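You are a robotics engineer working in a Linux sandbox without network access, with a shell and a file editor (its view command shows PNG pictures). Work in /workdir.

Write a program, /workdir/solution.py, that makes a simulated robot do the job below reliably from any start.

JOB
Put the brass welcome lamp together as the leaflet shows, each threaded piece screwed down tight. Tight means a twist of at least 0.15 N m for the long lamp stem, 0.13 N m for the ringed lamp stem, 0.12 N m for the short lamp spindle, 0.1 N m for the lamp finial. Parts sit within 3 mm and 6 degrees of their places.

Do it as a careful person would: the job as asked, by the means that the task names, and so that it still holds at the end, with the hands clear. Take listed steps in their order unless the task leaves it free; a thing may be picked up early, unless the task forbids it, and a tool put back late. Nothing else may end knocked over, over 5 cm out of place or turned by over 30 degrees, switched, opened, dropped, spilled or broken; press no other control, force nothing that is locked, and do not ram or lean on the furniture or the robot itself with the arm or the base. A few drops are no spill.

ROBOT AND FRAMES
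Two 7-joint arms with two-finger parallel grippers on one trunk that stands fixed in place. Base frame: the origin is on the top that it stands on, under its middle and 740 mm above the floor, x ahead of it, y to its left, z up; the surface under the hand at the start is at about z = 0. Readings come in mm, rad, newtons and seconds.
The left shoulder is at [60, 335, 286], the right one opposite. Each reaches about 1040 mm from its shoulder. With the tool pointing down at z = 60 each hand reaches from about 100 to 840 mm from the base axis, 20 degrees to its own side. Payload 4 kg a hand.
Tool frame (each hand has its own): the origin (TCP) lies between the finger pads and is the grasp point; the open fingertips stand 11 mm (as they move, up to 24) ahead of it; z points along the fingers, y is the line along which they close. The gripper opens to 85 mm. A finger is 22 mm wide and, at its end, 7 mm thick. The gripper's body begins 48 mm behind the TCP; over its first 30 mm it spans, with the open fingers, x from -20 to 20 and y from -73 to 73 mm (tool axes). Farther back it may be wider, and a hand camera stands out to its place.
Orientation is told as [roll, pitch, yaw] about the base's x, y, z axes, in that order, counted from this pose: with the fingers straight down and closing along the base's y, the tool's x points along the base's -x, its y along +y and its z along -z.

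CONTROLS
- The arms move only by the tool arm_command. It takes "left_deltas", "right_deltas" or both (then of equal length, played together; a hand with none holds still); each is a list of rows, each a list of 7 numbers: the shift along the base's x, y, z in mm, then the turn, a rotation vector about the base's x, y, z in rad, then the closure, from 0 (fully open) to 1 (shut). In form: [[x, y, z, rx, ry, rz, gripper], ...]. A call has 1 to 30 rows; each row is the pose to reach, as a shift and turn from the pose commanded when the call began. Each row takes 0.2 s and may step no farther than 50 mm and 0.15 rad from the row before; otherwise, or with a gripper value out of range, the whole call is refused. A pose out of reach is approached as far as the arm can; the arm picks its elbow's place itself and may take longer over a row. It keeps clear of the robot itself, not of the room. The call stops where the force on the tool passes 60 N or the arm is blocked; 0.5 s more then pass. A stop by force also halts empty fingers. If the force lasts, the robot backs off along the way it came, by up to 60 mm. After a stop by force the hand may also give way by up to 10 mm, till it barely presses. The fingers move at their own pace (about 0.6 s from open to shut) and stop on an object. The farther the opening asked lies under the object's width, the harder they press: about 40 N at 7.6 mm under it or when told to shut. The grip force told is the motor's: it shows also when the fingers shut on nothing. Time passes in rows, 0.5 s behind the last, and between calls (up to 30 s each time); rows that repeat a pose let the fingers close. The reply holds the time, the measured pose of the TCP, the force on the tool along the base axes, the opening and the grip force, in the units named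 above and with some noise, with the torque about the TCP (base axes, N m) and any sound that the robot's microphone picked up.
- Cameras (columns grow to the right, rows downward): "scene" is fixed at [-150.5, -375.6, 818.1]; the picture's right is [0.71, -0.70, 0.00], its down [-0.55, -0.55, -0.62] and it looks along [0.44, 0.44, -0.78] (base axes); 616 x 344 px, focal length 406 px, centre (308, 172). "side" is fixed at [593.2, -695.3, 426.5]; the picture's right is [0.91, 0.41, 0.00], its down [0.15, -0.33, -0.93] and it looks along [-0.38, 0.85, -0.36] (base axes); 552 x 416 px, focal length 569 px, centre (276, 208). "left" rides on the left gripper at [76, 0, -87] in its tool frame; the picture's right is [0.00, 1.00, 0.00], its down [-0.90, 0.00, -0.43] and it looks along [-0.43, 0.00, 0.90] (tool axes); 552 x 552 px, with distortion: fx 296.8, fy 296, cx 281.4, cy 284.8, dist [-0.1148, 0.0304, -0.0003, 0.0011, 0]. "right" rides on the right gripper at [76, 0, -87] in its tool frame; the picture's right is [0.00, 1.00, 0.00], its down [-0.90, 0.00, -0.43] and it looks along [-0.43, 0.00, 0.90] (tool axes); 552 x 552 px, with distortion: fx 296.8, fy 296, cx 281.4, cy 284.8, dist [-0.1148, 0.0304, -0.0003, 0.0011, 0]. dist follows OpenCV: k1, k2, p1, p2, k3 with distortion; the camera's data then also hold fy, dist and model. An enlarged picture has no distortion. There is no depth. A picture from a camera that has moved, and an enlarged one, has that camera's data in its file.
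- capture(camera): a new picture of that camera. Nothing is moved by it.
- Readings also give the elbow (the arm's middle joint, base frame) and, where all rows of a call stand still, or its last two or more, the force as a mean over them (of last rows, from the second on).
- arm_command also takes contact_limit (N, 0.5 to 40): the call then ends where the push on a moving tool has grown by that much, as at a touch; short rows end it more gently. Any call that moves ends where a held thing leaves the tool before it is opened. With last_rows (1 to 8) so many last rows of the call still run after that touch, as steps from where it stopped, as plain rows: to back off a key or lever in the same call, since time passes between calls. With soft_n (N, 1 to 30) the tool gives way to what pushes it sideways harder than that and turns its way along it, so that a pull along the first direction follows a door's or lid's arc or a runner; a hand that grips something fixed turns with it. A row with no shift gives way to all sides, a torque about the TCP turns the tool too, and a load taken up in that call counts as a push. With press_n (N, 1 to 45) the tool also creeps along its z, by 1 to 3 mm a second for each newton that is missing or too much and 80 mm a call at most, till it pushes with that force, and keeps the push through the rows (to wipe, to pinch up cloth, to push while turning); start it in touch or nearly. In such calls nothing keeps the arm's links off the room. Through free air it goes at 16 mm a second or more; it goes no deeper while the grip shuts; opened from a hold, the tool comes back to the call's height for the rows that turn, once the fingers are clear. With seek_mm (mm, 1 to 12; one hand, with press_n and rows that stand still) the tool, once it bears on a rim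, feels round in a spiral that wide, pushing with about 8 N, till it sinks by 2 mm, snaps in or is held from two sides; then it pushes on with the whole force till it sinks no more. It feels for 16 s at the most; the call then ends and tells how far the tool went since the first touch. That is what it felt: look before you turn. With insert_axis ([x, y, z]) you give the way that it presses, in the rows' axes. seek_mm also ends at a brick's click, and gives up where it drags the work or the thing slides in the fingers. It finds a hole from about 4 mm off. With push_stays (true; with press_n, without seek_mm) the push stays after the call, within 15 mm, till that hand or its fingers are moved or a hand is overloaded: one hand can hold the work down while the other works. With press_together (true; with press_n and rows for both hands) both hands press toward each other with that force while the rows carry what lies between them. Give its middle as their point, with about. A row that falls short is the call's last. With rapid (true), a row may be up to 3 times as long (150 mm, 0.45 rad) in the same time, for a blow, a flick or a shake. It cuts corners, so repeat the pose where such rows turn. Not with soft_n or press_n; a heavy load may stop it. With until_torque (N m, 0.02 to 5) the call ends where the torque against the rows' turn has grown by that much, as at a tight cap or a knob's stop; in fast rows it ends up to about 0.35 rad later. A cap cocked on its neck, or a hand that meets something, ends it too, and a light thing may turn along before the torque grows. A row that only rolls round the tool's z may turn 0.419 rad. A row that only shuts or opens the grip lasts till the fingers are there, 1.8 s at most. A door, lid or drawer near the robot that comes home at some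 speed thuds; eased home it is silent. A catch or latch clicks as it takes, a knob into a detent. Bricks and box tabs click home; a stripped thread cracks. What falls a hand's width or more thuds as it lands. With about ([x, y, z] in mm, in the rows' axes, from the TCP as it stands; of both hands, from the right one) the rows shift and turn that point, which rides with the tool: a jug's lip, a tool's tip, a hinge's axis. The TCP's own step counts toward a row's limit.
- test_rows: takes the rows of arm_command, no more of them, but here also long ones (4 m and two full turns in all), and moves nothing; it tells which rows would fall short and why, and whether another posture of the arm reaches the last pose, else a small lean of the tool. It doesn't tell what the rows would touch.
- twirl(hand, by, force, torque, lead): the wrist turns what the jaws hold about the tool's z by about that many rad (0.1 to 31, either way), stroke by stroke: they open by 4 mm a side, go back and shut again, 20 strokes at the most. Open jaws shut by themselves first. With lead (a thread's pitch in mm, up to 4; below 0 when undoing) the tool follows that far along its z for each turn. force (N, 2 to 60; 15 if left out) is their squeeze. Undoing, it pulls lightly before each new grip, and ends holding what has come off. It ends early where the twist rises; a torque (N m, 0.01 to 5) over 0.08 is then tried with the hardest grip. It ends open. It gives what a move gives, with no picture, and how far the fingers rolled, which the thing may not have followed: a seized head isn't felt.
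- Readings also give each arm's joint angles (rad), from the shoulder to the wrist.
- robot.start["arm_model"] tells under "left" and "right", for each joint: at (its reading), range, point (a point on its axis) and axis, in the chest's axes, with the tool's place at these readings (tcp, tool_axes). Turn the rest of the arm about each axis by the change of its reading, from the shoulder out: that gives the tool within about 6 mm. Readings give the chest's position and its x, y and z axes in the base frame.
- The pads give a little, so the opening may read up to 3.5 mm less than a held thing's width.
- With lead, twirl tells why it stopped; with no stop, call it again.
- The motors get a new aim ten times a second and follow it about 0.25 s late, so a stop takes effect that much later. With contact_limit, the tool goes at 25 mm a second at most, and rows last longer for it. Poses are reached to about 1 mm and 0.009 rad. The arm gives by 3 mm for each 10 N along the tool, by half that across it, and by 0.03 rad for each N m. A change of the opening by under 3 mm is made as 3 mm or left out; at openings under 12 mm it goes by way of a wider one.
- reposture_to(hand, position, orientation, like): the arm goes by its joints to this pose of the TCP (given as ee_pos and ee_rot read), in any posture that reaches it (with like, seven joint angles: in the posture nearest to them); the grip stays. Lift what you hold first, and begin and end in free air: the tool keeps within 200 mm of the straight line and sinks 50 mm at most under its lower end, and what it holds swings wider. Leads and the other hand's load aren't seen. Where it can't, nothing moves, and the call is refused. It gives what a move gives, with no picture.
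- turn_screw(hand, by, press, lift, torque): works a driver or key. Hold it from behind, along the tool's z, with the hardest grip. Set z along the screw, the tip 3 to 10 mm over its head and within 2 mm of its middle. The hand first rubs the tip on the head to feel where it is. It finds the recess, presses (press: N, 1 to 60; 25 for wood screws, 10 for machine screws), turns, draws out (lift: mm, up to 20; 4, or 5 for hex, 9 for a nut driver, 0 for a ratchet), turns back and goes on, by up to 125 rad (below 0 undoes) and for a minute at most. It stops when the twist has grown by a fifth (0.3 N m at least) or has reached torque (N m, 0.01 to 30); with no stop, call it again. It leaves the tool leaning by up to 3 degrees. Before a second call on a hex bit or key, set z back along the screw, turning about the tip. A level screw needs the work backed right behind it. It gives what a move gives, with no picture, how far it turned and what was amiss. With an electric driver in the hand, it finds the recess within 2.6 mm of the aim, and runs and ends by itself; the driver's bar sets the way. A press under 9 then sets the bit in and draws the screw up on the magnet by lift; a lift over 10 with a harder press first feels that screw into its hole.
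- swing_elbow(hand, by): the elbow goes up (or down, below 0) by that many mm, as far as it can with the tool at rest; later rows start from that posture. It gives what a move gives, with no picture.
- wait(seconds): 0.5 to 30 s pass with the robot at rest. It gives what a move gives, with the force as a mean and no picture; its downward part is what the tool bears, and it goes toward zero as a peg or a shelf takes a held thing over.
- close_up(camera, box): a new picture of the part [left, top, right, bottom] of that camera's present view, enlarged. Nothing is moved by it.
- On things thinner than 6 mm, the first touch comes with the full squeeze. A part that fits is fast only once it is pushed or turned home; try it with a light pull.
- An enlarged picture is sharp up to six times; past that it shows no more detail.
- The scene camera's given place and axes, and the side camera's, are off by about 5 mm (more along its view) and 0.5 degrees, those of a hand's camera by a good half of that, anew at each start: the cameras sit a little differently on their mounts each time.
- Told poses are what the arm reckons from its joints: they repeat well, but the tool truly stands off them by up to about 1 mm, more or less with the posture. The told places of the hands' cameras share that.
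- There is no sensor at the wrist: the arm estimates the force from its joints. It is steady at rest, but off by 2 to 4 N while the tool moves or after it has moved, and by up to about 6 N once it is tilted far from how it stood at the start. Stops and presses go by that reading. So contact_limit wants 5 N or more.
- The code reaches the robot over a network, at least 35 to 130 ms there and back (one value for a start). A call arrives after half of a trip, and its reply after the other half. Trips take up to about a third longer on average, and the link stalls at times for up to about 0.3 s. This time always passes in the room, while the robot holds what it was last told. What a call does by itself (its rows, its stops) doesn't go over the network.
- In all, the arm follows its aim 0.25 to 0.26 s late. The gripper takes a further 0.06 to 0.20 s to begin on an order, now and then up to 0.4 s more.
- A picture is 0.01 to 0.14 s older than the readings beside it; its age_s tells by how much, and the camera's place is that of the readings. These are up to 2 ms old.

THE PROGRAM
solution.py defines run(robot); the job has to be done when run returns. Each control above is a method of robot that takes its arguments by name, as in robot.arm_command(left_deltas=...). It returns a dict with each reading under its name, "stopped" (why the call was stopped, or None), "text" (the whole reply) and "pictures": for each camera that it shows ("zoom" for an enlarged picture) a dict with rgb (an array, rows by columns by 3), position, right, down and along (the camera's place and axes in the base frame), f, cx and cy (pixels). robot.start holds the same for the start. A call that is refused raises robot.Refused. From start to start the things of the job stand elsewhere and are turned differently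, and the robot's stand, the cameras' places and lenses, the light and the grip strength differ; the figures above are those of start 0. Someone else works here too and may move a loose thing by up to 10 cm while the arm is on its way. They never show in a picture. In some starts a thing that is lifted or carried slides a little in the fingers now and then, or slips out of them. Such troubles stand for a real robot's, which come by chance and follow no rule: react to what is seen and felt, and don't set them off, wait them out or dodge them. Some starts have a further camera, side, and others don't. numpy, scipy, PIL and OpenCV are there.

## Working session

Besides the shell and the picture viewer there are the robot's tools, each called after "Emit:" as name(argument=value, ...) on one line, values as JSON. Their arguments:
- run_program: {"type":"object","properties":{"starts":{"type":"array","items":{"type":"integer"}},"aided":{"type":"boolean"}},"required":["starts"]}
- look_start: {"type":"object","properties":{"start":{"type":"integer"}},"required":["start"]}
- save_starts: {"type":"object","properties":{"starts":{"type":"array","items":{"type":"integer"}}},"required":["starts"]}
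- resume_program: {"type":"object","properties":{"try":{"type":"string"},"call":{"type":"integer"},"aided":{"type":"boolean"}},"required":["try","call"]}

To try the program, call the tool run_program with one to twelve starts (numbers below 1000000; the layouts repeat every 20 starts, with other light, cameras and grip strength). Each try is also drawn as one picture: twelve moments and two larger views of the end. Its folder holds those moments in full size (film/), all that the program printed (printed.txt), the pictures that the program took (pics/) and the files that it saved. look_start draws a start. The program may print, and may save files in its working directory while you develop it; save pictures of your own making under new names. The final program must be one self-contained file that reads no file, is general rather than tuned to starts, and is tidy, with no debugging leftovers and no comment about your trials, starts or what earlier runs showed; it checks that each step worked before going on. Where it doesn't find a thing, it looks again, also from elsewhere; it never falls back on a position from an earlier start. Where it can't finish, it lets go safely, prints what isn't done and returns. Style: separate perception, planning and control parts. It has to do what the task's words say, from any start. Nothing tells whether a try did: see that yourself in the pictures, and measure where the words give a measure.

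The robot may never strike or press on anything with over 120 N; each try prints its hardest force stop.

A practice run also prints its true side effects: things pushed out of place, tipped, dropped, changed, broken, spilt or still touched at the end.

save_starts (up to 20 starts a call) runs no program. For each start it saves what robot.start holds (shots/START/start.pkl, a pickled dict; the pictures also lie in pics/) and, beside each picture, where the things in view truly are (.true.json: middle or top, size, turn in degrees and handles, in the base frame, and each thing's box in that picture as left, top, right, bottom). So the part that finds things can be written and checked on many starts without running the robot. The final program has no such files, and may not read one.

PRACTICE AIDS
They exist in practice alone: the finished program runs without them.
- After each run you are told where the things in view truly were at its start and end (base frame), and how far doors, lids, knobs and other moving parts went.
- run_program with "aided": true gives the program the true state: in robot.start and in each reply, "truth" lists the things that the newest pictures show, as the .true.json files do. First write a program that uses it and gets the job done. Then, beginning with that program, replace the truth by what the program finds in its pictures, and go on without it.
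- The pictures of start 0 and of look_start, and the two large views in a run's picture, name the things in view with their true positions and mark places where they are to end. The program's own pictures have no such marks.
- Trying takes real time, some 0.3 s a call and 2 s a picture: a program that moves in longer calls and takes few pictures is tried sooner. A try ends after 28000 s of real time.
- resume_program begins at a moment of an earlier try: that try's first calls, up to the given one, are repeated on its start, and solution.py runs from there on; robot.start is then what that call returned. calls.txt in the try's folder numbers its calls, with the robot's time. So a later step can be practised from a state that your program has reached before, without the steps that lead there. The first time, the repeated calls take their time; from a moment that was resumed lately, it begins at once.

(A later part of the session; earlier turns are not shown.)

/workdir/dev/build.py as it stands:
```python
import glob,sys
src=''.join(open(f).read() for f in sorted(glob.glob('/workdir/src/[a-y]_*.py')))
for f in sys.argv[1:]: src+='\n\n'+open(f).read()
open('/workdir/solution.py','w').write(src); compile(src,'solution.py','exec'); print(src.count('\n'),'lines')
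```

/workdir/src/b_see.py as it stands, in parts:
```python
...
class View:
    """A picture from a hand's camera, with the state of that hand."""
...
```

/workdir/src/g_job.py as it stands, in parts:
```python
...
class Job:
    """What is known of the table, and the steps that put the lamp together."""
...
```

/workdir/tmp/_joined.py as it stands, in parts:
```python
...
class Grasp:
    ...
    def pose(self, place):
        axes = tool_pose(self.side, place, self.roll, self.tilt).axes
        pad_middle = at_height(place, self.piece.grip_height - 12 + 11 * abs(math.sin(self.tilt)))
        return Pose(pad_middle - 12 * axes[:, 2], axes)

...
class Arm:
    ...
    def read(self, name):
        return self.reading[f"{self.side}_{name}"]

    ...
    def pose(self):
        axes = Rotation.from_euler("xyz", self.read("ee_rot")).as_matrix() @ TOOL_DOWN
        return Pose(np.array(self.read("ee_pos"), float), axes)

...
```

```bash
            pose = tool_pose(side, position, math.pi - bearing(side, position))
            if reach_margin(side, pose) > 0 and self.travel(self.use(side), [pose]) is not None:
                views.append(self.look_around(self.active))
        for view in views:
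            self.heights = np.minimum(self.heights, free_heights(view, self.known()))
        if self.missing & set(wanted):
            raise Trouble("not found: " + ", ".join(key.name for key in wanted if key in self.missing))

    def spot(self, arm, key, reach=8.0):
        """Measures anew where a thing stands that is in view of the arm's camera."""
        view = arm.look_closely(self.things[key].bodies, reach + 4)
        thing, fit = locate(view, self.things[key], 0.5 if arm.calibrated else 4.0, reach)
        if not fit.good:
            raise self.lose(key, "is not where it was")
        self.found(thing)
        return view

    def calibrate(self, side):
        """Finds the error of a hand camera's told pose by looking at one thing from all sides."""
        room, points = self.room(), hand_points(FULL_OPENING)

        def stations(thing):
            low = max(thing.height + 50, 115)
            return [pose for roll in (math.pi - 2.1, math.pi, math.pi + 2.1)
                    for ahead, height in ((76, low), (-10, low), (20, min(low + 145, 380)))
                    for pose in islice(viewpoints(room, side, thing, ahead, height,
                                                  roll + np.array([0, 0.3, -0.3, 0.6, -0.6]), points), 1)]

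        plans = {thing.pieces[0]: stations(thing) for thing in self.known()}
        key = max(plans, key=lambda key: len(plans[key]) + 2.5 * (key is FOOT) + key.radius / 50)
        arm, views = self.use(side), []
        arm.set_opening(FULL_OPENING)
        for pose in plans[key]:
            if self.travel(arm, [pose]) is not None:
                views.append(self.spot(arm, key, 12.0))
        mount, fit = find_mount_error(views, self.things[key]) if len(views) >= 5 else (None, None)
        if fit is None or fit.agreement < 0.9:
            raise Trouble(f"the {side} camera could not be calibrated")
        arm.mount, arm.calibrated = mount, True
        self.found(self.things[key].at(at_height(fit.values[6:], 0), fit.values[8]))

    def check_hold(self, arm):
        """Measures how the piece sits in the hand. Tells whether it has slid since it was taken."""
        view = arm.look_closely([arm.load], 10.0, past_load=False)
        held, fit = find_hold(view, arm.held, (4, 0.5, 5, 0.01, 0.15, 0.1))
        if not fit.good:
            raise Trouble(f"the {held.piece.name} is not seen in the hand")
        slid = abs(fit.values[2]) > 1.0 or abs(fit.values[4]) > 0.03
        arm.held = held if slid else find_hold(view, arm.held, (1.5, 0.3, 0.25, 0.002, 0.004, 0.1))[0]
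        return slid

    # ---- handling

    def pick_up(self, grasps):
        """Takes a standing piece with the first of the grasps that the arm can get to."""
        piece, arm = grasps[0].piece, self.use(grasps[0].side)
        arm.set_opening(FULL_OPENING)
        room, place = self.room(), self.things[piece].place
        grasp = next((grasp for grasp in grasps
                      if arm.can_follow(*self.route(arm, grasp.viewpoint(place), room),
                                        [grasp.viewpoint(place), grasp.pose(place)])), None)
        if grasp is None or self.travel(arm, [grasp.viewpoint(place)]) is None:
            raise Trouble(f"the {piece.name} is out of reach")
        self.spot(arm, piece)
        place = self.things[piece].place
        arm.set_opening(piece.grip_width + FINGER_PLAY)
        arm.move(grasp.viewpoint(place))
        try:
            if arm.feel_to(grasp.pose(place), 8.0):
                raise self.lose(piece, "or something near it is in the fingers' way")
            self.spot(arm, piece, 3.0)
            arm.settle(grasp.pose(self.things[piece].place), 0.45)
            arm.set_opening(0)
            if abs(arm.opening - piece.grip_width + 0.8) > 3:
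                raise self.lose(piece, "was not gripped")
        except Trouble:
            arm.set_opening(piece.grip_width + FINGER_PLAY)
            arm.move(grasp.viewpoint(place))
            raise
        stood = arm.pose.inverse() @ self.things[piece].bodies[0].pose
        arm.held = Body(piece, stood.shifted((0, -stood.origin[1], 0)))
        self.missing.add(piece)
        arm.move(arm.aim.shifted(25 * UP))
        return grasp

    def put_down(self, arm, places):
        """Stands the held piece on the table, at the first of the (place, roll) that it can get to."""
        piece = arm.held.piece
        index = self.travel(arm, (carrying_pose(arm.side, arm.held, place + 25 * UP, roll) for place, roll in places))
        if index is None:
            raise Trouble(f"there is nowhere to put the {piece.name}")
        place, roll = places[index]
        self.check_hold(arm)
        arm.move(carrying_pose(arm.side, arm.held, place + 12 * UP, roll))
        arm.feel_to(carrying_pose(arm.side, arm.held, place - 3 * UP, roll), 6.0, 2.0)
        self.let_go(arm)

    def let_go(self, arm):
        """Opens the hand round the piece that now stands, and draws it up."""
        load = arm.load
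        arm.set_opening(load.piece.grip_width + FINGER_PLAY)
        arm.held = None
        spin = math.atan2(load.pose.axes[1, 0], load.pose.axes[0, 0])
        self.found(Thing((load.piece,), at_height(load.origin, 0), spin))
        arm.move(arm.aim.shifted((load.origin[2] + load.piece.height + 42 - arm.aim.origin[2]) * UP))

    def builders(self, place):
        """The sides whose hands can put the lamp together at the place."""
        room = Room(self.heights, [])
        return [side for side in SIDES if building_room(room, side, place) >= 0]

    def room_at_turn(self, piece):
        """The room round the piece when its turn has come."""
        later = [thing for thing in self.known(FOOT) if PIECES.index(thing.pieces[0]) > PIECES.index(piece)]
        return Room(self.heights, later + [Thing(PIECES[:PIECES.index(piece)], self.lamp.place)])

    def relocate(self, piece, suits):
        """Moves a piece to the nearest free place for which suits(place) holds."""
        room, place = self.room(piece), self.things[piece].place
        ways = [ranked_grasps(room, side, piece, place, TILTS, least) for least in (8.0, 0.0) for side in SIDES]
        for grasps in sorted(filter(None, ways[:2] if any(ways[:2]) else ways), key=lambda g: abs(g[0].tilt)):
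            side = grasps[0].side
            grasps = [grasp for grasp in grasps if grasp.tilt == grasps[0].tilt]
            targets = list(islice(((spot, grasp.roll) for spot in places_near(place, 700)
                                   if room.clearance(spot[None]) > piece.radius + 25 and suits(spot)
                                   for grasp in ranked_grasps(room, side, piece, spot, [grasps[0].tilt], 12.0)[:1]), 8))
            if targets:
                if not self.arms[side].calibrated:
                    self.calibrate(side)
                self.pick_up(grasps)
                return self.put_down(self.active, targets)
        raise Trouble(f"the {piece.name} cannot be brought within reach")

    def make_room(self):
        """Moves the pieces that will be out of reach, or too near the lamp, when their turn comes."""
        if not self.builders(self.lamp.place) and len(self.lamp.pieces) == 1:
            bare = Room(self.heights, [])
            self.relocate(FOOT, lambda spot: max(building_room(bare, side, spot) for side in SIDES) > 15)
        sides = self.builders(self.lamp.place)
        if not sides:
            raise Trouble("neither hand can work where the lamp stands")
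        for piece in [thing.pieces[0] for thing in self.known(FOOT)]:
            room = self.room_at_turn(piece)

            def suits(spot, least=15.0):
                return (gap(spot, self.lamp.place) > DISH.radius + piece.radius + least
                        and any(ranked_grasps(room, side, piece, spot, least=least) for side in sides))

            if not suits(self.things[piece].place, 6.0):
                self.relocate(piece, suits)

    def fetch(self, piece):
        """Takes the piece up with a hand that can put it on the lamp."""
        room, place, bare = self.room(piece), self.things[piece].place, Room(self.heights, [])
        ways = filter(None, (ranked_grasps(room, side, piece, place) for side in self.builders(self.lamp.place)))
        grasps = max(ways, default=None,
                     key=lambda way: (self.arms[way[0].side].calibrated, self.arms[way[0].side] is self.active,
                                      building_room(bare, way[0].side, self.lamp.place)))
        if grasps is None:
            raise Trouble(f"the {piece.name} is out of reach")
        if not self.arms[grasps[0].side].calibrated:
            self.calibrate(grasps[0].side)
        self.pick_up(grasps)
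        return self.active

    def put_on(self, arm):
        """Lowers the held piece onto the lamp's stud, as far as it goes without turning."""
        piece, tip = arm.held.piece, self.lamp.height
        seat = seat_height(piece)
        rest = seat + 4 * piece.lead
        rolls = sorted(ROLLS, key=lambda roll: abs(roll - math.pi))
        for _ in range(3):
            height = max(tip + 22, 95) + piece.grip_height
            stations = list(viewpoints(self.room(), arm.side, self.lamp, 76, height, rolls, hand_points(50, arm.held)))
            stations += viewpoints(self.room(), arm.side, self.lamp, 35, height, rolls, hand_points(50, arm.held))
            if self.travel(arm, stations) is None:
                raise Trouble("the lamp is out of reach")
            self.spot(arm, FOOT)
            self.check_hold(arm)
            roll = roll_and_lean(arm.side, Pose(self.lamp.place, arm.aim.axes))[0]

            def over(z):
                return carrying_pose(arm.side, arm.held, at_height(self.lamp.place, z), roll)

            arm.follow([arm.aim, over(arm.load.origin[2])], [over(arm.load.origin[2]), over(tip + 10)])
            arm.settle(over(tip + 2.5))
            arm.feel_to(arm.aim.shifted((seat - tip - 6) * UP), 10.0, 2.0)
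            print("DEV depth", piece.name, np.round(arm.load.origin - at_height(self.lamp.place, seat), 2), arm.read("contact_force"))
            if arm.load.origin[2] < rest + 1.2:
                return
            arm.move(arm.aim.shifted((tip + 22 - arm.load.origin[2]) * UP))
        raise Trouble(f"the {piece.name} does not go onto the stud")

    def stacked(self, arm):
        """Notes that the held piece now belongs to the lamp."""
        load = arm.load
        spin = math.atan2(load.pose.axes[1, 0], load.pose.axes[0, 0]) if load.piece is BOWL else self.lamp.spin
        self.things[FOOT] = Thing(self.lamp.pieces + (load.piece,), self.lamp.place, spin)
        del self.things[load.piece]
        self.missing.discard(load.piece)

    def tighten(self, arm):
        """Screws the lamp's top piece down until it holds against the tightening torque twice."""
        piece, total, tight = self.lamp.pieces[-1], 0.0, 0
        while total < 45:
            rolled, stopped = arm.twirl(2.0 if tight else 7.0, piece.lead)
            print("DEV twirl", rolled, stopped, np.round(arm.pose.origin - at_height(self.lamp.place, seat_height(piece)), 1), np.round(roll_and_lean(arm.side, arm.pose)[1], 3), round(arm.roll, 2), arm.read("joint angles")[2])
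            if stopped and "torque" not in stopped:
                break
            total += max(abs(rolled), 1.0)
            tight = tight + 1 if stopped and (not tight or abs(rolled) < 0.5) else int(bool(stopped))
            if tight == 2:
                return
            arm.move(tool_pose(arm.side, at_height(self.lamp.place, arm.aim.origin[2]), arm.roll))
        raise Trouble(f"the {piece.name} does not come tight")

    def inspect(self, arm):
        """Looks at the lamp from the side and tells how far its top piece stands above its seat."""
        arm.move(arm.aim.shifted(max(self.lamp.height + 42 - arm.aim.origin[2], 0) * UP))
        arm.set_opening(FULL_OPENING)
        rolls = sorted(ROLLS, key=lambda roll: abs(roll - arm.roll))
        height = max(self.lamp.height + 42, 105)
        for ahead in (-95, -60):
            stations = list(viewpoints(self.room(), arm.side, self.lamp, ahead, height, rolls, hand_points(FULL_OPENING)))
            for _ in range(2):
                index = self.travel(arm, stations)
                if index is None:
                    break
                rise, lean, fit = find_seating(arm.look_closely(self.lamp.bodies), self.lamp)
                print("DEV seat", np.round(fit.values - [*self.lamp.place, self.lamp.spin, 0, 0, 0], 3), round(fit.support, 2), round(fit.agreement, 2), fit.points)
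                if fit.good:
                    self.found(self.lamp.at(at_height(fit.values, 0), fit.values[3]))
                    return rise, lean
                stations = [pose for pose in stations[index:] if np.linalg.norm(turn_between(pose, arm.aim)) > 0.9]
        raise Trouble(f"the {self.lamp.pieces[-1].name} is not seen on the lamp")

    def add(self, piece):
        """One step of the leaflet."""
        self.search([key for key in self.things if key in self.missing])
        self.make_room()
        arm = self.fetch(piece)
        self.put_on(arm)
        self.stacked(arm)
        if piece.lead:
            self.tighten(arm)
        else:
            arm.set_opening(piece.grip_width + FINGER_PLAY)
            arm.held = None
        rise, lean = self.inspect(arm)

    def recover(self):
        arm = self.active
        if arm and arm.held:
            piece = arm.held.piece
            room = self.room()
            places = list(islice(((spot, grasp.roll) for spot in places_near(self.last_seen[piece])
                                  if room.clearance(spot[None]) > piece.radius + 25
                                  for grasp in ranked_grasps(room, arm.side, piece, spot, least=12.0)[:1]), 8))
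            self.put_down(arm, places)

    def build(self):
        self.get_ready()
        self.search(PIECES, whole_table=True)
        for piece in PIECES[1:]:
            for attempt in range(ATTEMPTS):
                try:
                    self.add(piece)
                    self.finished.append(piece)
                    break
                except Trouble as trouble:
                    print(f"{piece.name}: {trouble}")
                    if piece in self.lamp.pieces:
                        break
                    self.recover()
            else:
                break
        self.park()


def run(robot):
    Job(robot).build()
EOF
sed -i 's/^from dataclasses import dataclass, field, replace/from dataclasses import dataclass, field, replace\nfrom itertools import islice/' src/a_head.py
cat > dev/t4.py <<'EOF'
import sys; sys.path.insert(0,'dev')
from t2 import *
ims=[]
def show(H,things,room=None):
    im=cv2.applyColorMap(np.clip(H/280*255,0,255).astype(np.uint8),cv2.COLORMAP_JET)
    for t in things:
        c=(t.place[:2]-S.MAP_CORNER)/4; cv2.circle(im,(int(c[1]),int(c[0])),int(t.pieces[0].radius/4),(255,255,255),1)
    return cv2.resize(im[::-1,::-1],None,fx=1.5,fy=1.5,interpolation=cv2.INTER_NEAREST)
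if __name__=='__main__':
  for s in (19,7,2,8,13,16):
    if s in(19,7):
        data,T=pickle.load(open(f'runs/012_start{s}/data.pkl','rb')); V=[mk(r) for h,t,r in data if t=='wide']
    else:
        pics,T=pickle.load(open(f'runs/011_start{s}/data.pkl','rb')); V=[view(p) for p in pics if p['tag']=='wide']
    things=[S.Thing((p,),S.at_height(T[p.name]['centre'],0)) for p in S.PIECES]
    t=time.time(); H=np.min([S.free_heights(v,things) for v in V],0); t1=time.time()-t
    ims.append(show(H,things)); t=time.time()
    for v in V:
        out=[]
        for patch in S.brass_patches(v,[]):
            g=sorted((S.lay_over(v,patch,th) for th in things),key=lambda g:-g[1])
            near=min(things,key=lambda th:S.gap(th.place,g[0][0].place)); own=[x for x in g if x[0].pieces==near.pieces][0]
            if g[0][1]>0.4: out.append(f'{near.pieces[0].name.replace("lamp ","")[:5]}:{own[1]:.2f}/{g[0][1]:.2f}/{S.gap(own[0].place,near.place):.0f}')
        print(s,' '.join(out))
    print('times',round(t1,1),round(time.time()-t,1))
  cv2.imwrite('tmp/m1.png',np.vstack([np.hstack(ims[i:i+3]) for i in (0,3)]))
EOF
python3 dev/t4.py
```

```text
19 foot:0.67/0.79/5 oil b:0.92/0.92/2 long :0.84/0.89/3 small:0.94/0.94/2 ringe:0.81/0.81/2 drip :0.99/0.99/3 wide :0.95/0.95/4 finia:0.61/0.61/3
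19 foot:0.98/0.98/3 short:0.83/0.83/3 long :0.85/0.87/4 small:0.94/0.94/3 ringe:0.75/0.84/1 drip :0.98/0.98/4 finia:0.68/0.68/4
19 foot:0.98/0.98/3 short:0.77/0.78/3 oil b:0.89/0.89/2 long :0.85/0.87/3 small:0.92/0.92/3 ringe:0.77/0.77/2 drip :0.77/0.77/9 wide :0.85/0.85/4 finia:0.67/0.67/3
19 oil b:0.90/0.90/6 oil b:0.00/0.49/199 long :0.89/0.89/4 small:0.91/0.91/4 drip :0.99/0.99/3 wide :0.98/0.98/2 finia:0.81/0.81/3
19 short:0.88/0.88/4 oil b:0.89/0.89/6 oil b:0.00/0.61/191 long :0.91/0.91/5 drip :0.98/0.98/2 wide :0.95/0.95/2 finia:0.79/0.80/1
19 short:0.84/0.84/4 foot:0.00/0.81/44 oil b:0.89/0.89/5 long :0.86/0.87/3 small:0.86/0.86/3 drip :0.98/0.98/3 wide :0.93/0.93/2 finia:0.78/0.78/2
times 1.1 1.4
7 small:0.94/0.94/2 foot:0.99/0.99/3 ringe:0.86/0.86/2 short:0.84/0.84/2 drip :0.99/0.99/3 long :0.87/0.87/2
7 finia:0.72/0.72/2 small:0.94/0.94/2 foot:0.00/0.73/55 short:0.82/0.82/2 ringe:0.86/0.86/2 drip :0.99/0.99/4 long :0.85/0.85/2
7 finia:0.69/0.69/2 small:0.98/0.98/1 foot:0.96/0.96/3 short:0.85/0.86/1 ringe:0.83/0.83/2 wide :0.89/0.89/2 long :0.74/0.79/2 drip :0.99/0.99/4
7 small:0.95/0.95/8 oil b:0.82/0.82/10 foot:0.98/0.98/6 short:0.84/0.84/8 ringe:0.88/0.88/8 wide :0.97/0.97/5 drip :0.99/0.99/6 long :0.85/0.89/6
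7 oil b:0.79/0.79/7 small:0.91/0.91/7 foot:0.99/0.99/5 short:0.83/0.83/7 ringe:0.86/0.88/8 oil b:0.00/0.50/133 wide :0.96/0.96/4 drip :0.97/0.97/5 long :0.83/0.88/5
7 finia:0.79/0.79/6 oil b:0.79/0.79/8 small:0.92/0.92/6 foot:0.98/0.98/5 short:0.78/0.80/5 ringe:0.81/0.81/6 wide :0.93/0.93/4 drip :0.69/0.70/14 long :0.81/0.86/5
times 1.3 1.9
2 drip :0.97/0.97/6 finia:0.75/0.76/4 foot:0.95/0.95/5 small:0.88/0.88/5 ringe:0.75/0.75/4 oil b:0.81/0.81/10 short:0.71/0.73/3 wide :0.00/0.82/18
2 drip :0.99/0.99/6 finia:0.79/0.79/5 foot:0.99/0.99/5 small:0.91/0.91/6 ringe:0.79/0.79/6 oil b:0.74/0.74/9 short:0.76/0.76/5 wide :0.93/0.93/3 long :0.84/0.86/2
2 finia:0.77/0.77/3 drip :0.97/0.97/2 foot:0.95/0.95/4 oil b:0.97/0.97/10 ringe:0.82/0.82/3 short:0.72/0.72/3 wide :0.84/0.84/5
2 finia:0.74/0.74/4 drip :0.97/0.97/3 foot:0.97/0.97/3 oil b:0.97/0.97/8 ringe:0.81/0.94/4 short:0.77/0.77/3 wide :0.90/0.90/4 long :0.80/0.87/4
times 0.6 0.9
8 small:0.95/0.95/4 finia:0.82/0.82/3 oil b:0.77/0.77/6 short:0.89/0.90/4 drip :0.99/0.99/3 foot:0.96/0.96/3 ringe:0.81/0.81/3 wide :0.90/0.90/4
8 small:0.95/0.95/4 finia:0.81/0.81/3 oil b:0.70/0.70/8 drip :0.99/0.99/2 short:0.88/0.88/3 foot:0.98/0.98/4 ringe:0.89/0.89/3 wide :0.92/0.92/4 long :0.85/0.85/4
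8 small:0.95/0.95/3 finia:0.78/0.78/4 oil b:0.79/0.79/1 drip :0.96/0.96/4 short:0.83/0.84/4 foot:0.94/0.94/4 ringe:0.83/0.83/4 wide :0.90/0.90/4 long :0.79/0.87/4
8 small:0.97/0.97/3 finia:0.78/0.79/3 oil b:0.78/0.78/2 short:0.84/0.84/4 drip :0.98/0.98/3 foot:0.98/0.98/4 oil b:0.00/0.47/277 ringe:0.84/0.84/3 wide :0.96/0.96/3 long :0.82/0.89/3
times 0.6 1.0
13 long :0.88/0.88/2 oil b:0.94/0.94/6 small:0.91/0.91/2 ringe:0.82/0.82/2 foot:0.93/0.93/3 finia:0.75/0.75/4 wide :0.84/0.84/7 drip :0.85/0.88/8 short:0.75/0.75/4
13 long :0.89/0.89/1 oil b:0.92/0.92/8 small:0.97/0.97/1 ringe:0.86/0.86/0 foot:0.97/0.97/1 finia:0.75/0.75/2 wide :0.93/0.93/3 drip :0.96/0.96/4 short:0.76/0.77/1
13 oil b:0.94/0.94/5 long :0.83/0.87/4 small:0.83/0.83/4 foot:0.64/0.64/15 finia:0.81/0.82/4 wide :0.87/0.87/2 drip :0.97/0.97/2
13 long :0.87/0.87/4 oil b:0.94/0.94/4 small:0.89/0.89/3 ringe:0.82/0.82/3 foot:0.96/0.96/3 finia:0.69/0.71/2 wide :0.94/0.94/1 drip :0.99/0.99/1 short:0.74/0.74/4
times 0.6 1.0
16 foot:0.98/0.98/4 wide :0.98/0.98/5 oil b:0.90/0.90/5 short:0.80/0.80/1 finia:0.74/0.74/4 ringe:0.85/0.85/4 long :0.82/0.86/3 drip :0.98/0.98/1
16 foot:0.99/0.99/4 wide :0.98/0.98/5 oil b:0.91/0.91/6 short:0.82/0.83/2 finia:0.76/0.76/4 ringe:0.87/0.87/4 long :0.86/0.89/3 small:0.94/0.94/5 drip :0.99/0.99/2
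16 wide :0.89/0.89/3 oil b:0.92/0.92/7 finia:0.76/0.76/3 ringe:0.76/0.76/2 long :0.79/0.82/3
16 wide :0.93/0.93/3 oil b:0.92/0.92/7 finia:0.76/0.77/3 ringe:0.80/0.80/2 long :0.80/0.88/2 small:0.85/0.85/2 drip :0.96/0.96/1
times 0.6 0.8
```

View /workdir/tmp/m1.png

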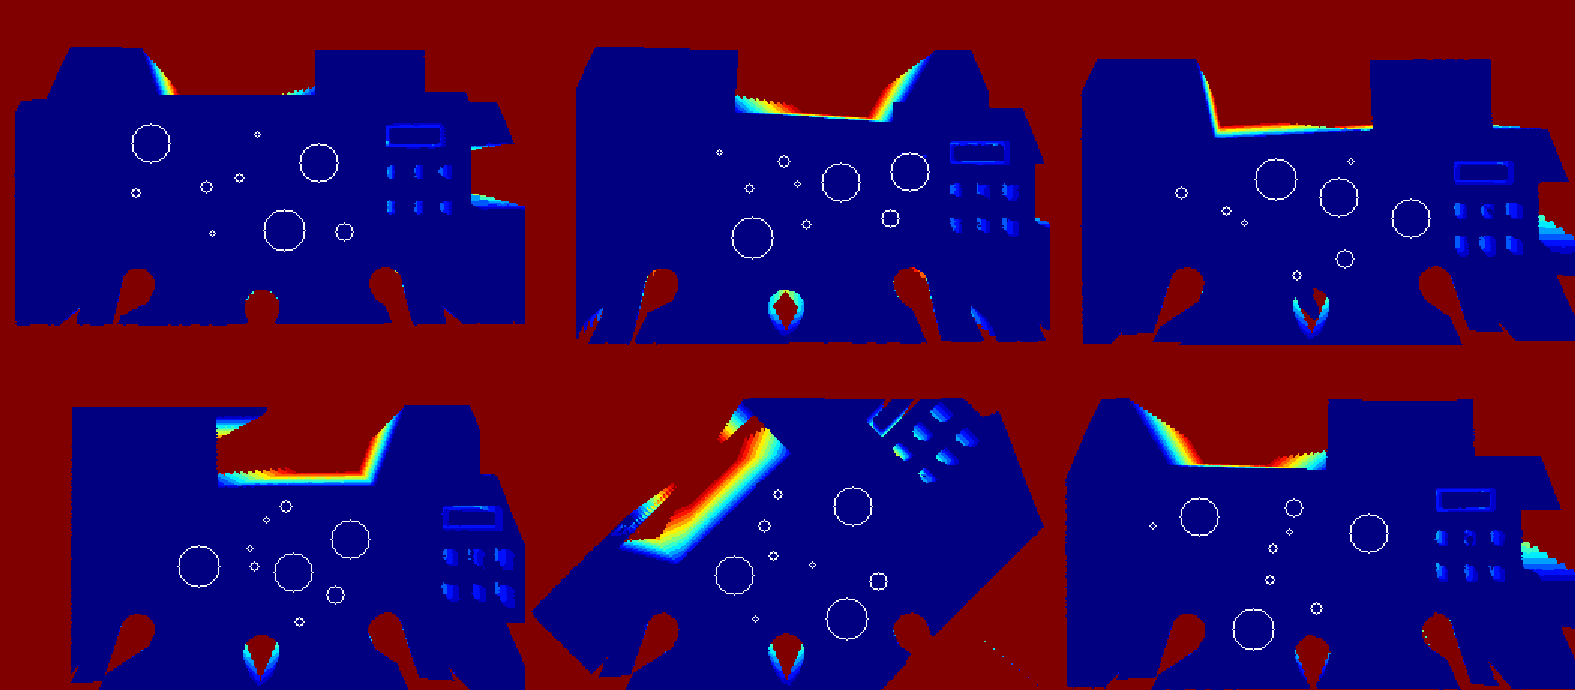

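```bash
cd /workdir && sed -i 's/^SURVEY = .*/SURVEY = ((180, 160), (300, 330), (430, 200), (530, 60))/; s/^FURTHER_SURVEY = .*/FURTHER_SURVEY = ((300, 40), (200, -40), (420, -20), (480, 360), (230, 450), (300, 180))/' src/g_job.py && cat > dev/hooks.py <<'EOF'
# ---- development hooks (not part of the final program)
import pickle, traceback
DEV = {"views": [], "tag": "", "truth": {}}
_vinit = View.__init__
def _vkeep(self, picture, tool, opening, mount, held=None):
    _vinit(self, picture, tool, opening, mount, held)
    p = {k: v for k, v in picture.items() if k != "rgb"}
    p["png"] = cv2.imencode(".png", picture["rgb"][:, :, ::-1])[1].tobytes()
    job = DEV.get("job")
    DEV["views"].append(dict(picture=p, tool=(tool.origin, tool.axes), opening=opening, mount=mount.copy(), tag=DEV["tag"],
        side=job.active.side if job and job.active else None,
        held=(job.active.held.piece.name, job.active.held.origin, job.active.held.pose.axes) if job and job.active and job.active.held else None,
        things={k.name: (len(t.pieces), t.place, t.spin) for k, t in job.things.items() if k not in job.missing} if job else None))
View.__init__ = _vkeep
class _Robot:
    def __init__(s, r): s.r = r; s.start = r.start; s.Refused = r.Refused; s.clock = 0
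    def __getattr__(s, n):
        def call(**kw):
            rep = getattr(s.r, n)(**kw)
            s.clock = rep.get("clock", s.clock)
            for t in rep.get("truth") or []: DEV["truth"][t["name"]] = t
            ex = [l for l in rep["text"].split("\n") if any(w in l for w in ("heard", "leant", "out of reach", "fall short", "left the", "slid")) or (l.startswith("stopped") and "twist" not in l and "contact_limit" not in kw)]
            if ex: print(f"   [{s.clock:.0f}] {n}: {' | '.join(ex)[:260]}")
            return rep
        return call
def _r(x, n=1): return np.round(np.array(x, float), n).tolist()
def _wrap(name, after=None):
    f = getattr(Job, name)
    def g(self, *a, **k):
        old = DEV["tag"]; DEV["tag"] = old + "/" + name
        try: out = f(self, *a, **k)
        finally: DEV["tag"] = old
        if after: print(f"[{self.robot.clock:.0f} v{len(DEV['views'])}] {name} {after(self, out, *a, **k)}")
        return out
    setattr(Job, name, g)
def _err(key, thing):
    t = DEV["truth"].get(key.name)
    return _r(thing.place[:2] - t["centre"][:2]) if t else ""
_wrap("look_around", lambda s, o, arm: f"{arm.side} {_r(arm.pose.origin, 0)} missing {[k.name for k in s.missing]}")
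_wrap("calibrate", lambda s, o, side: f"{side} {_r(s.arms[side].mount[:3], 2)} {_r(s.arms[side].mount[3:] * 1000)}")
_wrap("spot", lambda s, o, arm, key, *a: f"{key.name} {_r(s.things[key].place[:2], 2)} {_err(key, s.things[key])} {DEV['fit']}")
_wrap("pick_up", lambda s, o, g: f"{o.side} {o.piece.name} roll {o.roll:.2f} tilt {o.tilt} held {_r(s.active.held.origin, 2)} w {s.active.opening} F {s.active.read('grasp_force')}")
_wrap("check_hold", lambda s, o, arm: f"slid {o} {_r(arm.held.origin, 2)} axis {_r(arm.held.pose.axes[:2, 2], 3)} free {DEV['hold'][-1 if o else -2]}")
_wrap("put_down", lambda s, o, *a: "done")
for _n in ("put_on", "tighten", "inspect", "search"): _wrap(_n)
_wrap("add", lambda s, o, piece: f"{piece.name} DONE")
_loc = locate
def locate(*a, **k):
    t, f = _loc(*a, **k); DEV["fit"] = f"z {f.values[2]:.2f} sup {f.support:.2f}/{f.agreement:.2f}"; return t, f
_fh = find_hold
def find_hold(*a, **k):
    t, f = _fh(*a, **k); DEV.setdefault("hold", []).append(f"{_r(f.values[:3], 2)} {_r(f.values[3:], 3)} sup {f.support:.2f}/{f.agreement:.2f}"); return t, f
_jinit = Job.__init__
def _jkeep(self, robot): _jinit(self, robot); DEV["job"] = self
Job.__init__ = _jkeep
_run = run
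def run(robot):
    try: _run(_Robot(robot))
    except Exception: traceback.print_exc(file=__import__("sys").stdout)
    finally:
        job = DEV.get("job")
        pickle.dump(dict(views=DEV["views"], heights=job.heights), open("dev.pkl", "wb"))
        print("-" * 1500 + "\nEND", job.robot.clock, [p.name for p in job.finished][-1])
EOF
python3 dev/build.py dev/hooks.py
```

```text
1372 lines
```

Emit:
run_program(starts=[3,19], aided=true)

```text
start 3: the program ran to its end; ended at 933 s after 438 calls; force stops 0; side effects: none; picture: runs/013_start3/film.png
truly, at the start (base frame, mm): lamp foot middle [269.0, -48.0, 30.0], turned 47.0 degrees; lamp drip dish middle [159.0, 153.0, 8.0], turned 134.0 degrees; wide lamp collar middle [400.0, -85.0, 6.0], turned -32.0 degrees; lamp oil bowl middle [399.0, -361.0, 12.0], turned 101.0 degrees; small lamp collar middle [457.0, 107.0, 6.0], turned -59.0 degrees; long lamp stem middle [438.0, -209.0, 40.0], turned -23.0 degrees; ringed lamp stem middle [410.0, 25.0, 40.0], turned 117.0 degrees; short lamp spindle middle [496.0, -1.0, 25.0], turned 83.0 degrees; lamp finial middle [472.0, -70.0, 24.0], turned -93.0 degrees; lamp leaflet middle [654.0, -92.0, 133.0], turned -91.0 degrees; bell push module middle [360.0, -490.0, 17.0], turned -90.0 degrees; cover frame middle [455.0, -560.0, 4.0], turned -90.0 degrees; switch module middle [270.0, -490.0, 17.0], turned -90.0 degrees; pilot light module middle [360.0, -560.0, 16.0], turned -90.0 degrees
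truly, at the end (base frame, mm): lamp foot middle [261.0, -53.0, 30.0], turned 25.0 degrees; lamp drip dish middle [261.0, -53.0, 43.0], turned 86.0 degrees; wide lamp collar middle [261.0, -53.0, 116.0], turned 0.0 degrees; lamp oil bowl middle [264.0, -49.0, 181.0], turned 152.0 degrees; small lamp collar middle [261.0, -53.0, 227.0], turned -51.0 degrees; long lamp stem middle [261.0, -53.0, 91.0], turned -35.0 degrees; ringed lamp stem middle [261.0, -53.0, 162.0], turned -123.0 degrees; short lamp spindle middle [261.0, -53.0, 217.0], turned -48.0 degrees; lamp finial middle [472.0, -70.0, 24.0], turned -93.0 degrees; switch module middle [270.0, -490.0, 17.0], turned -90.0 degrees; bell push module middle [360.0, -490.0, 17.0], turned -90.0 degrees; switch module middle [270.0, -560.0, 17.0], turned -90.0 degrees; pilot light module middle [360.0, -560.0, 16.0], turned -90.0 degrees; switch module middle [270.0, -630.0, 17.0], turned -90.0 degrees

lamp finial: the lamp finial is not where it was
[884 v79] look_around right [444.0, -88.0, 319.0] missing ['lamp finial']
[885 v81] look_around right [504.0, -50.0, 320.0] missing []
lamp finial: the lamp finial is not where it was
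[893 v84] look_around right [449.0, -86.0, 320.0] missing ['lamp finial']
[895 v86] look_around right [508.0, -48.0, 320.0] missing []
lamp finial: the lamp finial is not where it was
[903 v89] look_around right [448.0, -86.0, 320.0] missing ['lamp finial']
[905 v91] look_around right [508.0, -49.0, 320.0] missing []
lamp finial: the lamp finial is not where it was
[913 v94] look_around right [449.0, -86.0, 320.0] missing ['lamp finial']
[914 v96] look_around right [508.0, -48.0, 320.0] missing []
lamp finial: the lamp finial is not where it was
[922 v99] look_around right [448.0, -86.0, 321.0] missing ['lamp finial']
[924 v101] look_around right [508.0, -48.0, 320.0] missing []
lamp finial: the lamp finial is not where it was
------------------------------------------------------------------------------------------------------------------------------------------------------------------------------------------------------------------------------------------------------------------------------------------------------------------------------------------------------------------------------------------------------------------------------------------------------------------------------------------------------------------------------------------------------------------------------------------------------------------------------------------------------------------------------------------------------------------------------------------------------------------------------------------------------------------------------------------------------------------------------------------------------------------------------------------------------------------------------------------------------------------------------------------------------------------------------------------------------------------------------------------------------------------------------------------------------------------------------------------------------------------------------------------------------------------------------------------------------------------------------------------------------------------------------------------------------------------------------------------------------------------------------------------------------------
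END 933.4 small lamp collar

start 19: the program ran to its end; ended at 268 s after 236 calls; force stops 0; side effects: none; picture: runs/013_start19/film.png
truly, at the start (base frame, mm): lamp foot middle [436.0, 299.0, 30.0], turned -132.0 degrees; lamp drip dish middle [204.0, -58.0, 8.0], turned -38.0 degrees; wide lamp collar middle [203.0, -219.0, 6.0], turned -5.0 degrees; lamp oil bowl middle [385.0, -150.0, 12.0], turned 81.0 degrees; small lamp collar middle [322.0, 151.0, 6.0], turned 5.0 degrees; long lamp stem middle [345.0, 63.0, 40.0], turned 109.0 degrees; ringed lamp stem middle [305.0, 337.0, 40.0], turned 85.0 degrees; short lamp spindle middle [461.0, 13.0, 25.0], turned 3.0 degrees; lamp finial middle [199.0, 133.0, 24.0], turned 37.0 degrees; lamp leaflet middle [659.0, 65.0, 133.0], turned -90.0 degrees
truly, at the end (base frame, mm): lamp foot middle [436.0, 299.0, 30.0], turned -132.0 degrees; lamp drip dish middle [204.0, -58.0, 8.0], turned -38.0 degrees; wide lamp collar middle [203.0, -219.0, 6.0], turned -5.0 degrees; lamp oil bowl middle [385.0, -150.0, 12.0], turned 81.0 degrees; small lamp collar middle [322.0, 151.0, 6.0], turned 5.0 degrees; long lamp stem middle [345.0, 63.0, 40.0], turned 109.0 degrees; ringed lamp stem middle [320.0, 339.0, 40.0], turned 85.0 degrees; short lamp spindle middle [461.0, 13.0, 25.0], turned 3.0 degrees; lamp finial middle [199.0, 133.0, 24.0], turned 37.0 degrees; switch module middle [270.0, -410.0, 17.0], turned -90.0 degrees; switch module middle [270.0, -340.0, 17.0], turned -90.0 degrees; pilot light module middle [360.0, -410.0, 16.0], turned -90.0 degrees; switch module middle [270.0, -480.0, 17.0], turned -90.0 degrees; bell push module middle [360.0, -340.0, 17.0], turned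 -90.0 degrees; fuse holder module middle [360.0, -480.0, 18.0], turned -90.0 degrees; cover frame middle [455.0, -410.0, 4.0], turned -90.0 degrees
 posture of the arm reaches the last pose)
   [238] test_rows: right hand would fall short: row 14, 15, 16 (row 14: joint 6, 7 at its end (1 is at the shoulder); short by 1.0 mm and 0.541 rad; another posture of the arm reaches the last pose)
   [238] test_rows: right hand would fall short: row 15, 16, 17 (row 15: joint 6, 7 at its end (1 is at the shoulder); short by 2.0 mm and 0.471 rad; another posture of the arm reaches the last pose)
[244 v66] spot lamp drip dish [201.11, -55.63] [-2.9, 2.4] z 0.19 sup 1.00/1.00
[246 v67] spot lamp drip dish [201.44, -55.63] [-2.6, 2.4] z 0.65 sup 1.00/1.00
[248 v68] spot lamp drip dish [202.56, -56.14] [-1.4, 1.9] z 1.01 sup 1.00/1.00
[254 v69] spot lamp drip dish [205.21, -58.48] [1.2, -0.5] z 0.12 sup 1.00/1.00
[257 v70] spot lamp drip dish [204.92, -58.0] [0.9, -0.0] z 0.17 sup 1.00/1.00
[259 v71] spot lamp drip dish [205.98, -58.27] [2.0, -0.3] z 0.43 sup 1.00/1.00
lamp drip dish: the right camera could not be calibrated
------------------------------------------------------------------------------------------------------------------------------------------------------------------------------------------------------------------------------------------------------------------------------------------------------------------------------------------------------------------------------------------------------------------------------------------------------------------------------------------------------------------------------------------------------------------------------------------------------------------------------------------------------------------------------------------------------------------------------------------------------------------------------------------------------------------------------------------------------------------------------------------------------------------------------------------------------------------------------------------------------------------------------------------------------------------------------------------------------------------------------------------------------------------------------------------------------------------------------------------------------------------------------------------------------------------------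------------------------------------------------------------------------------------------------------------------------------------------------------------------------------------------------------------------------------------
END 268.2 lamp foot
```

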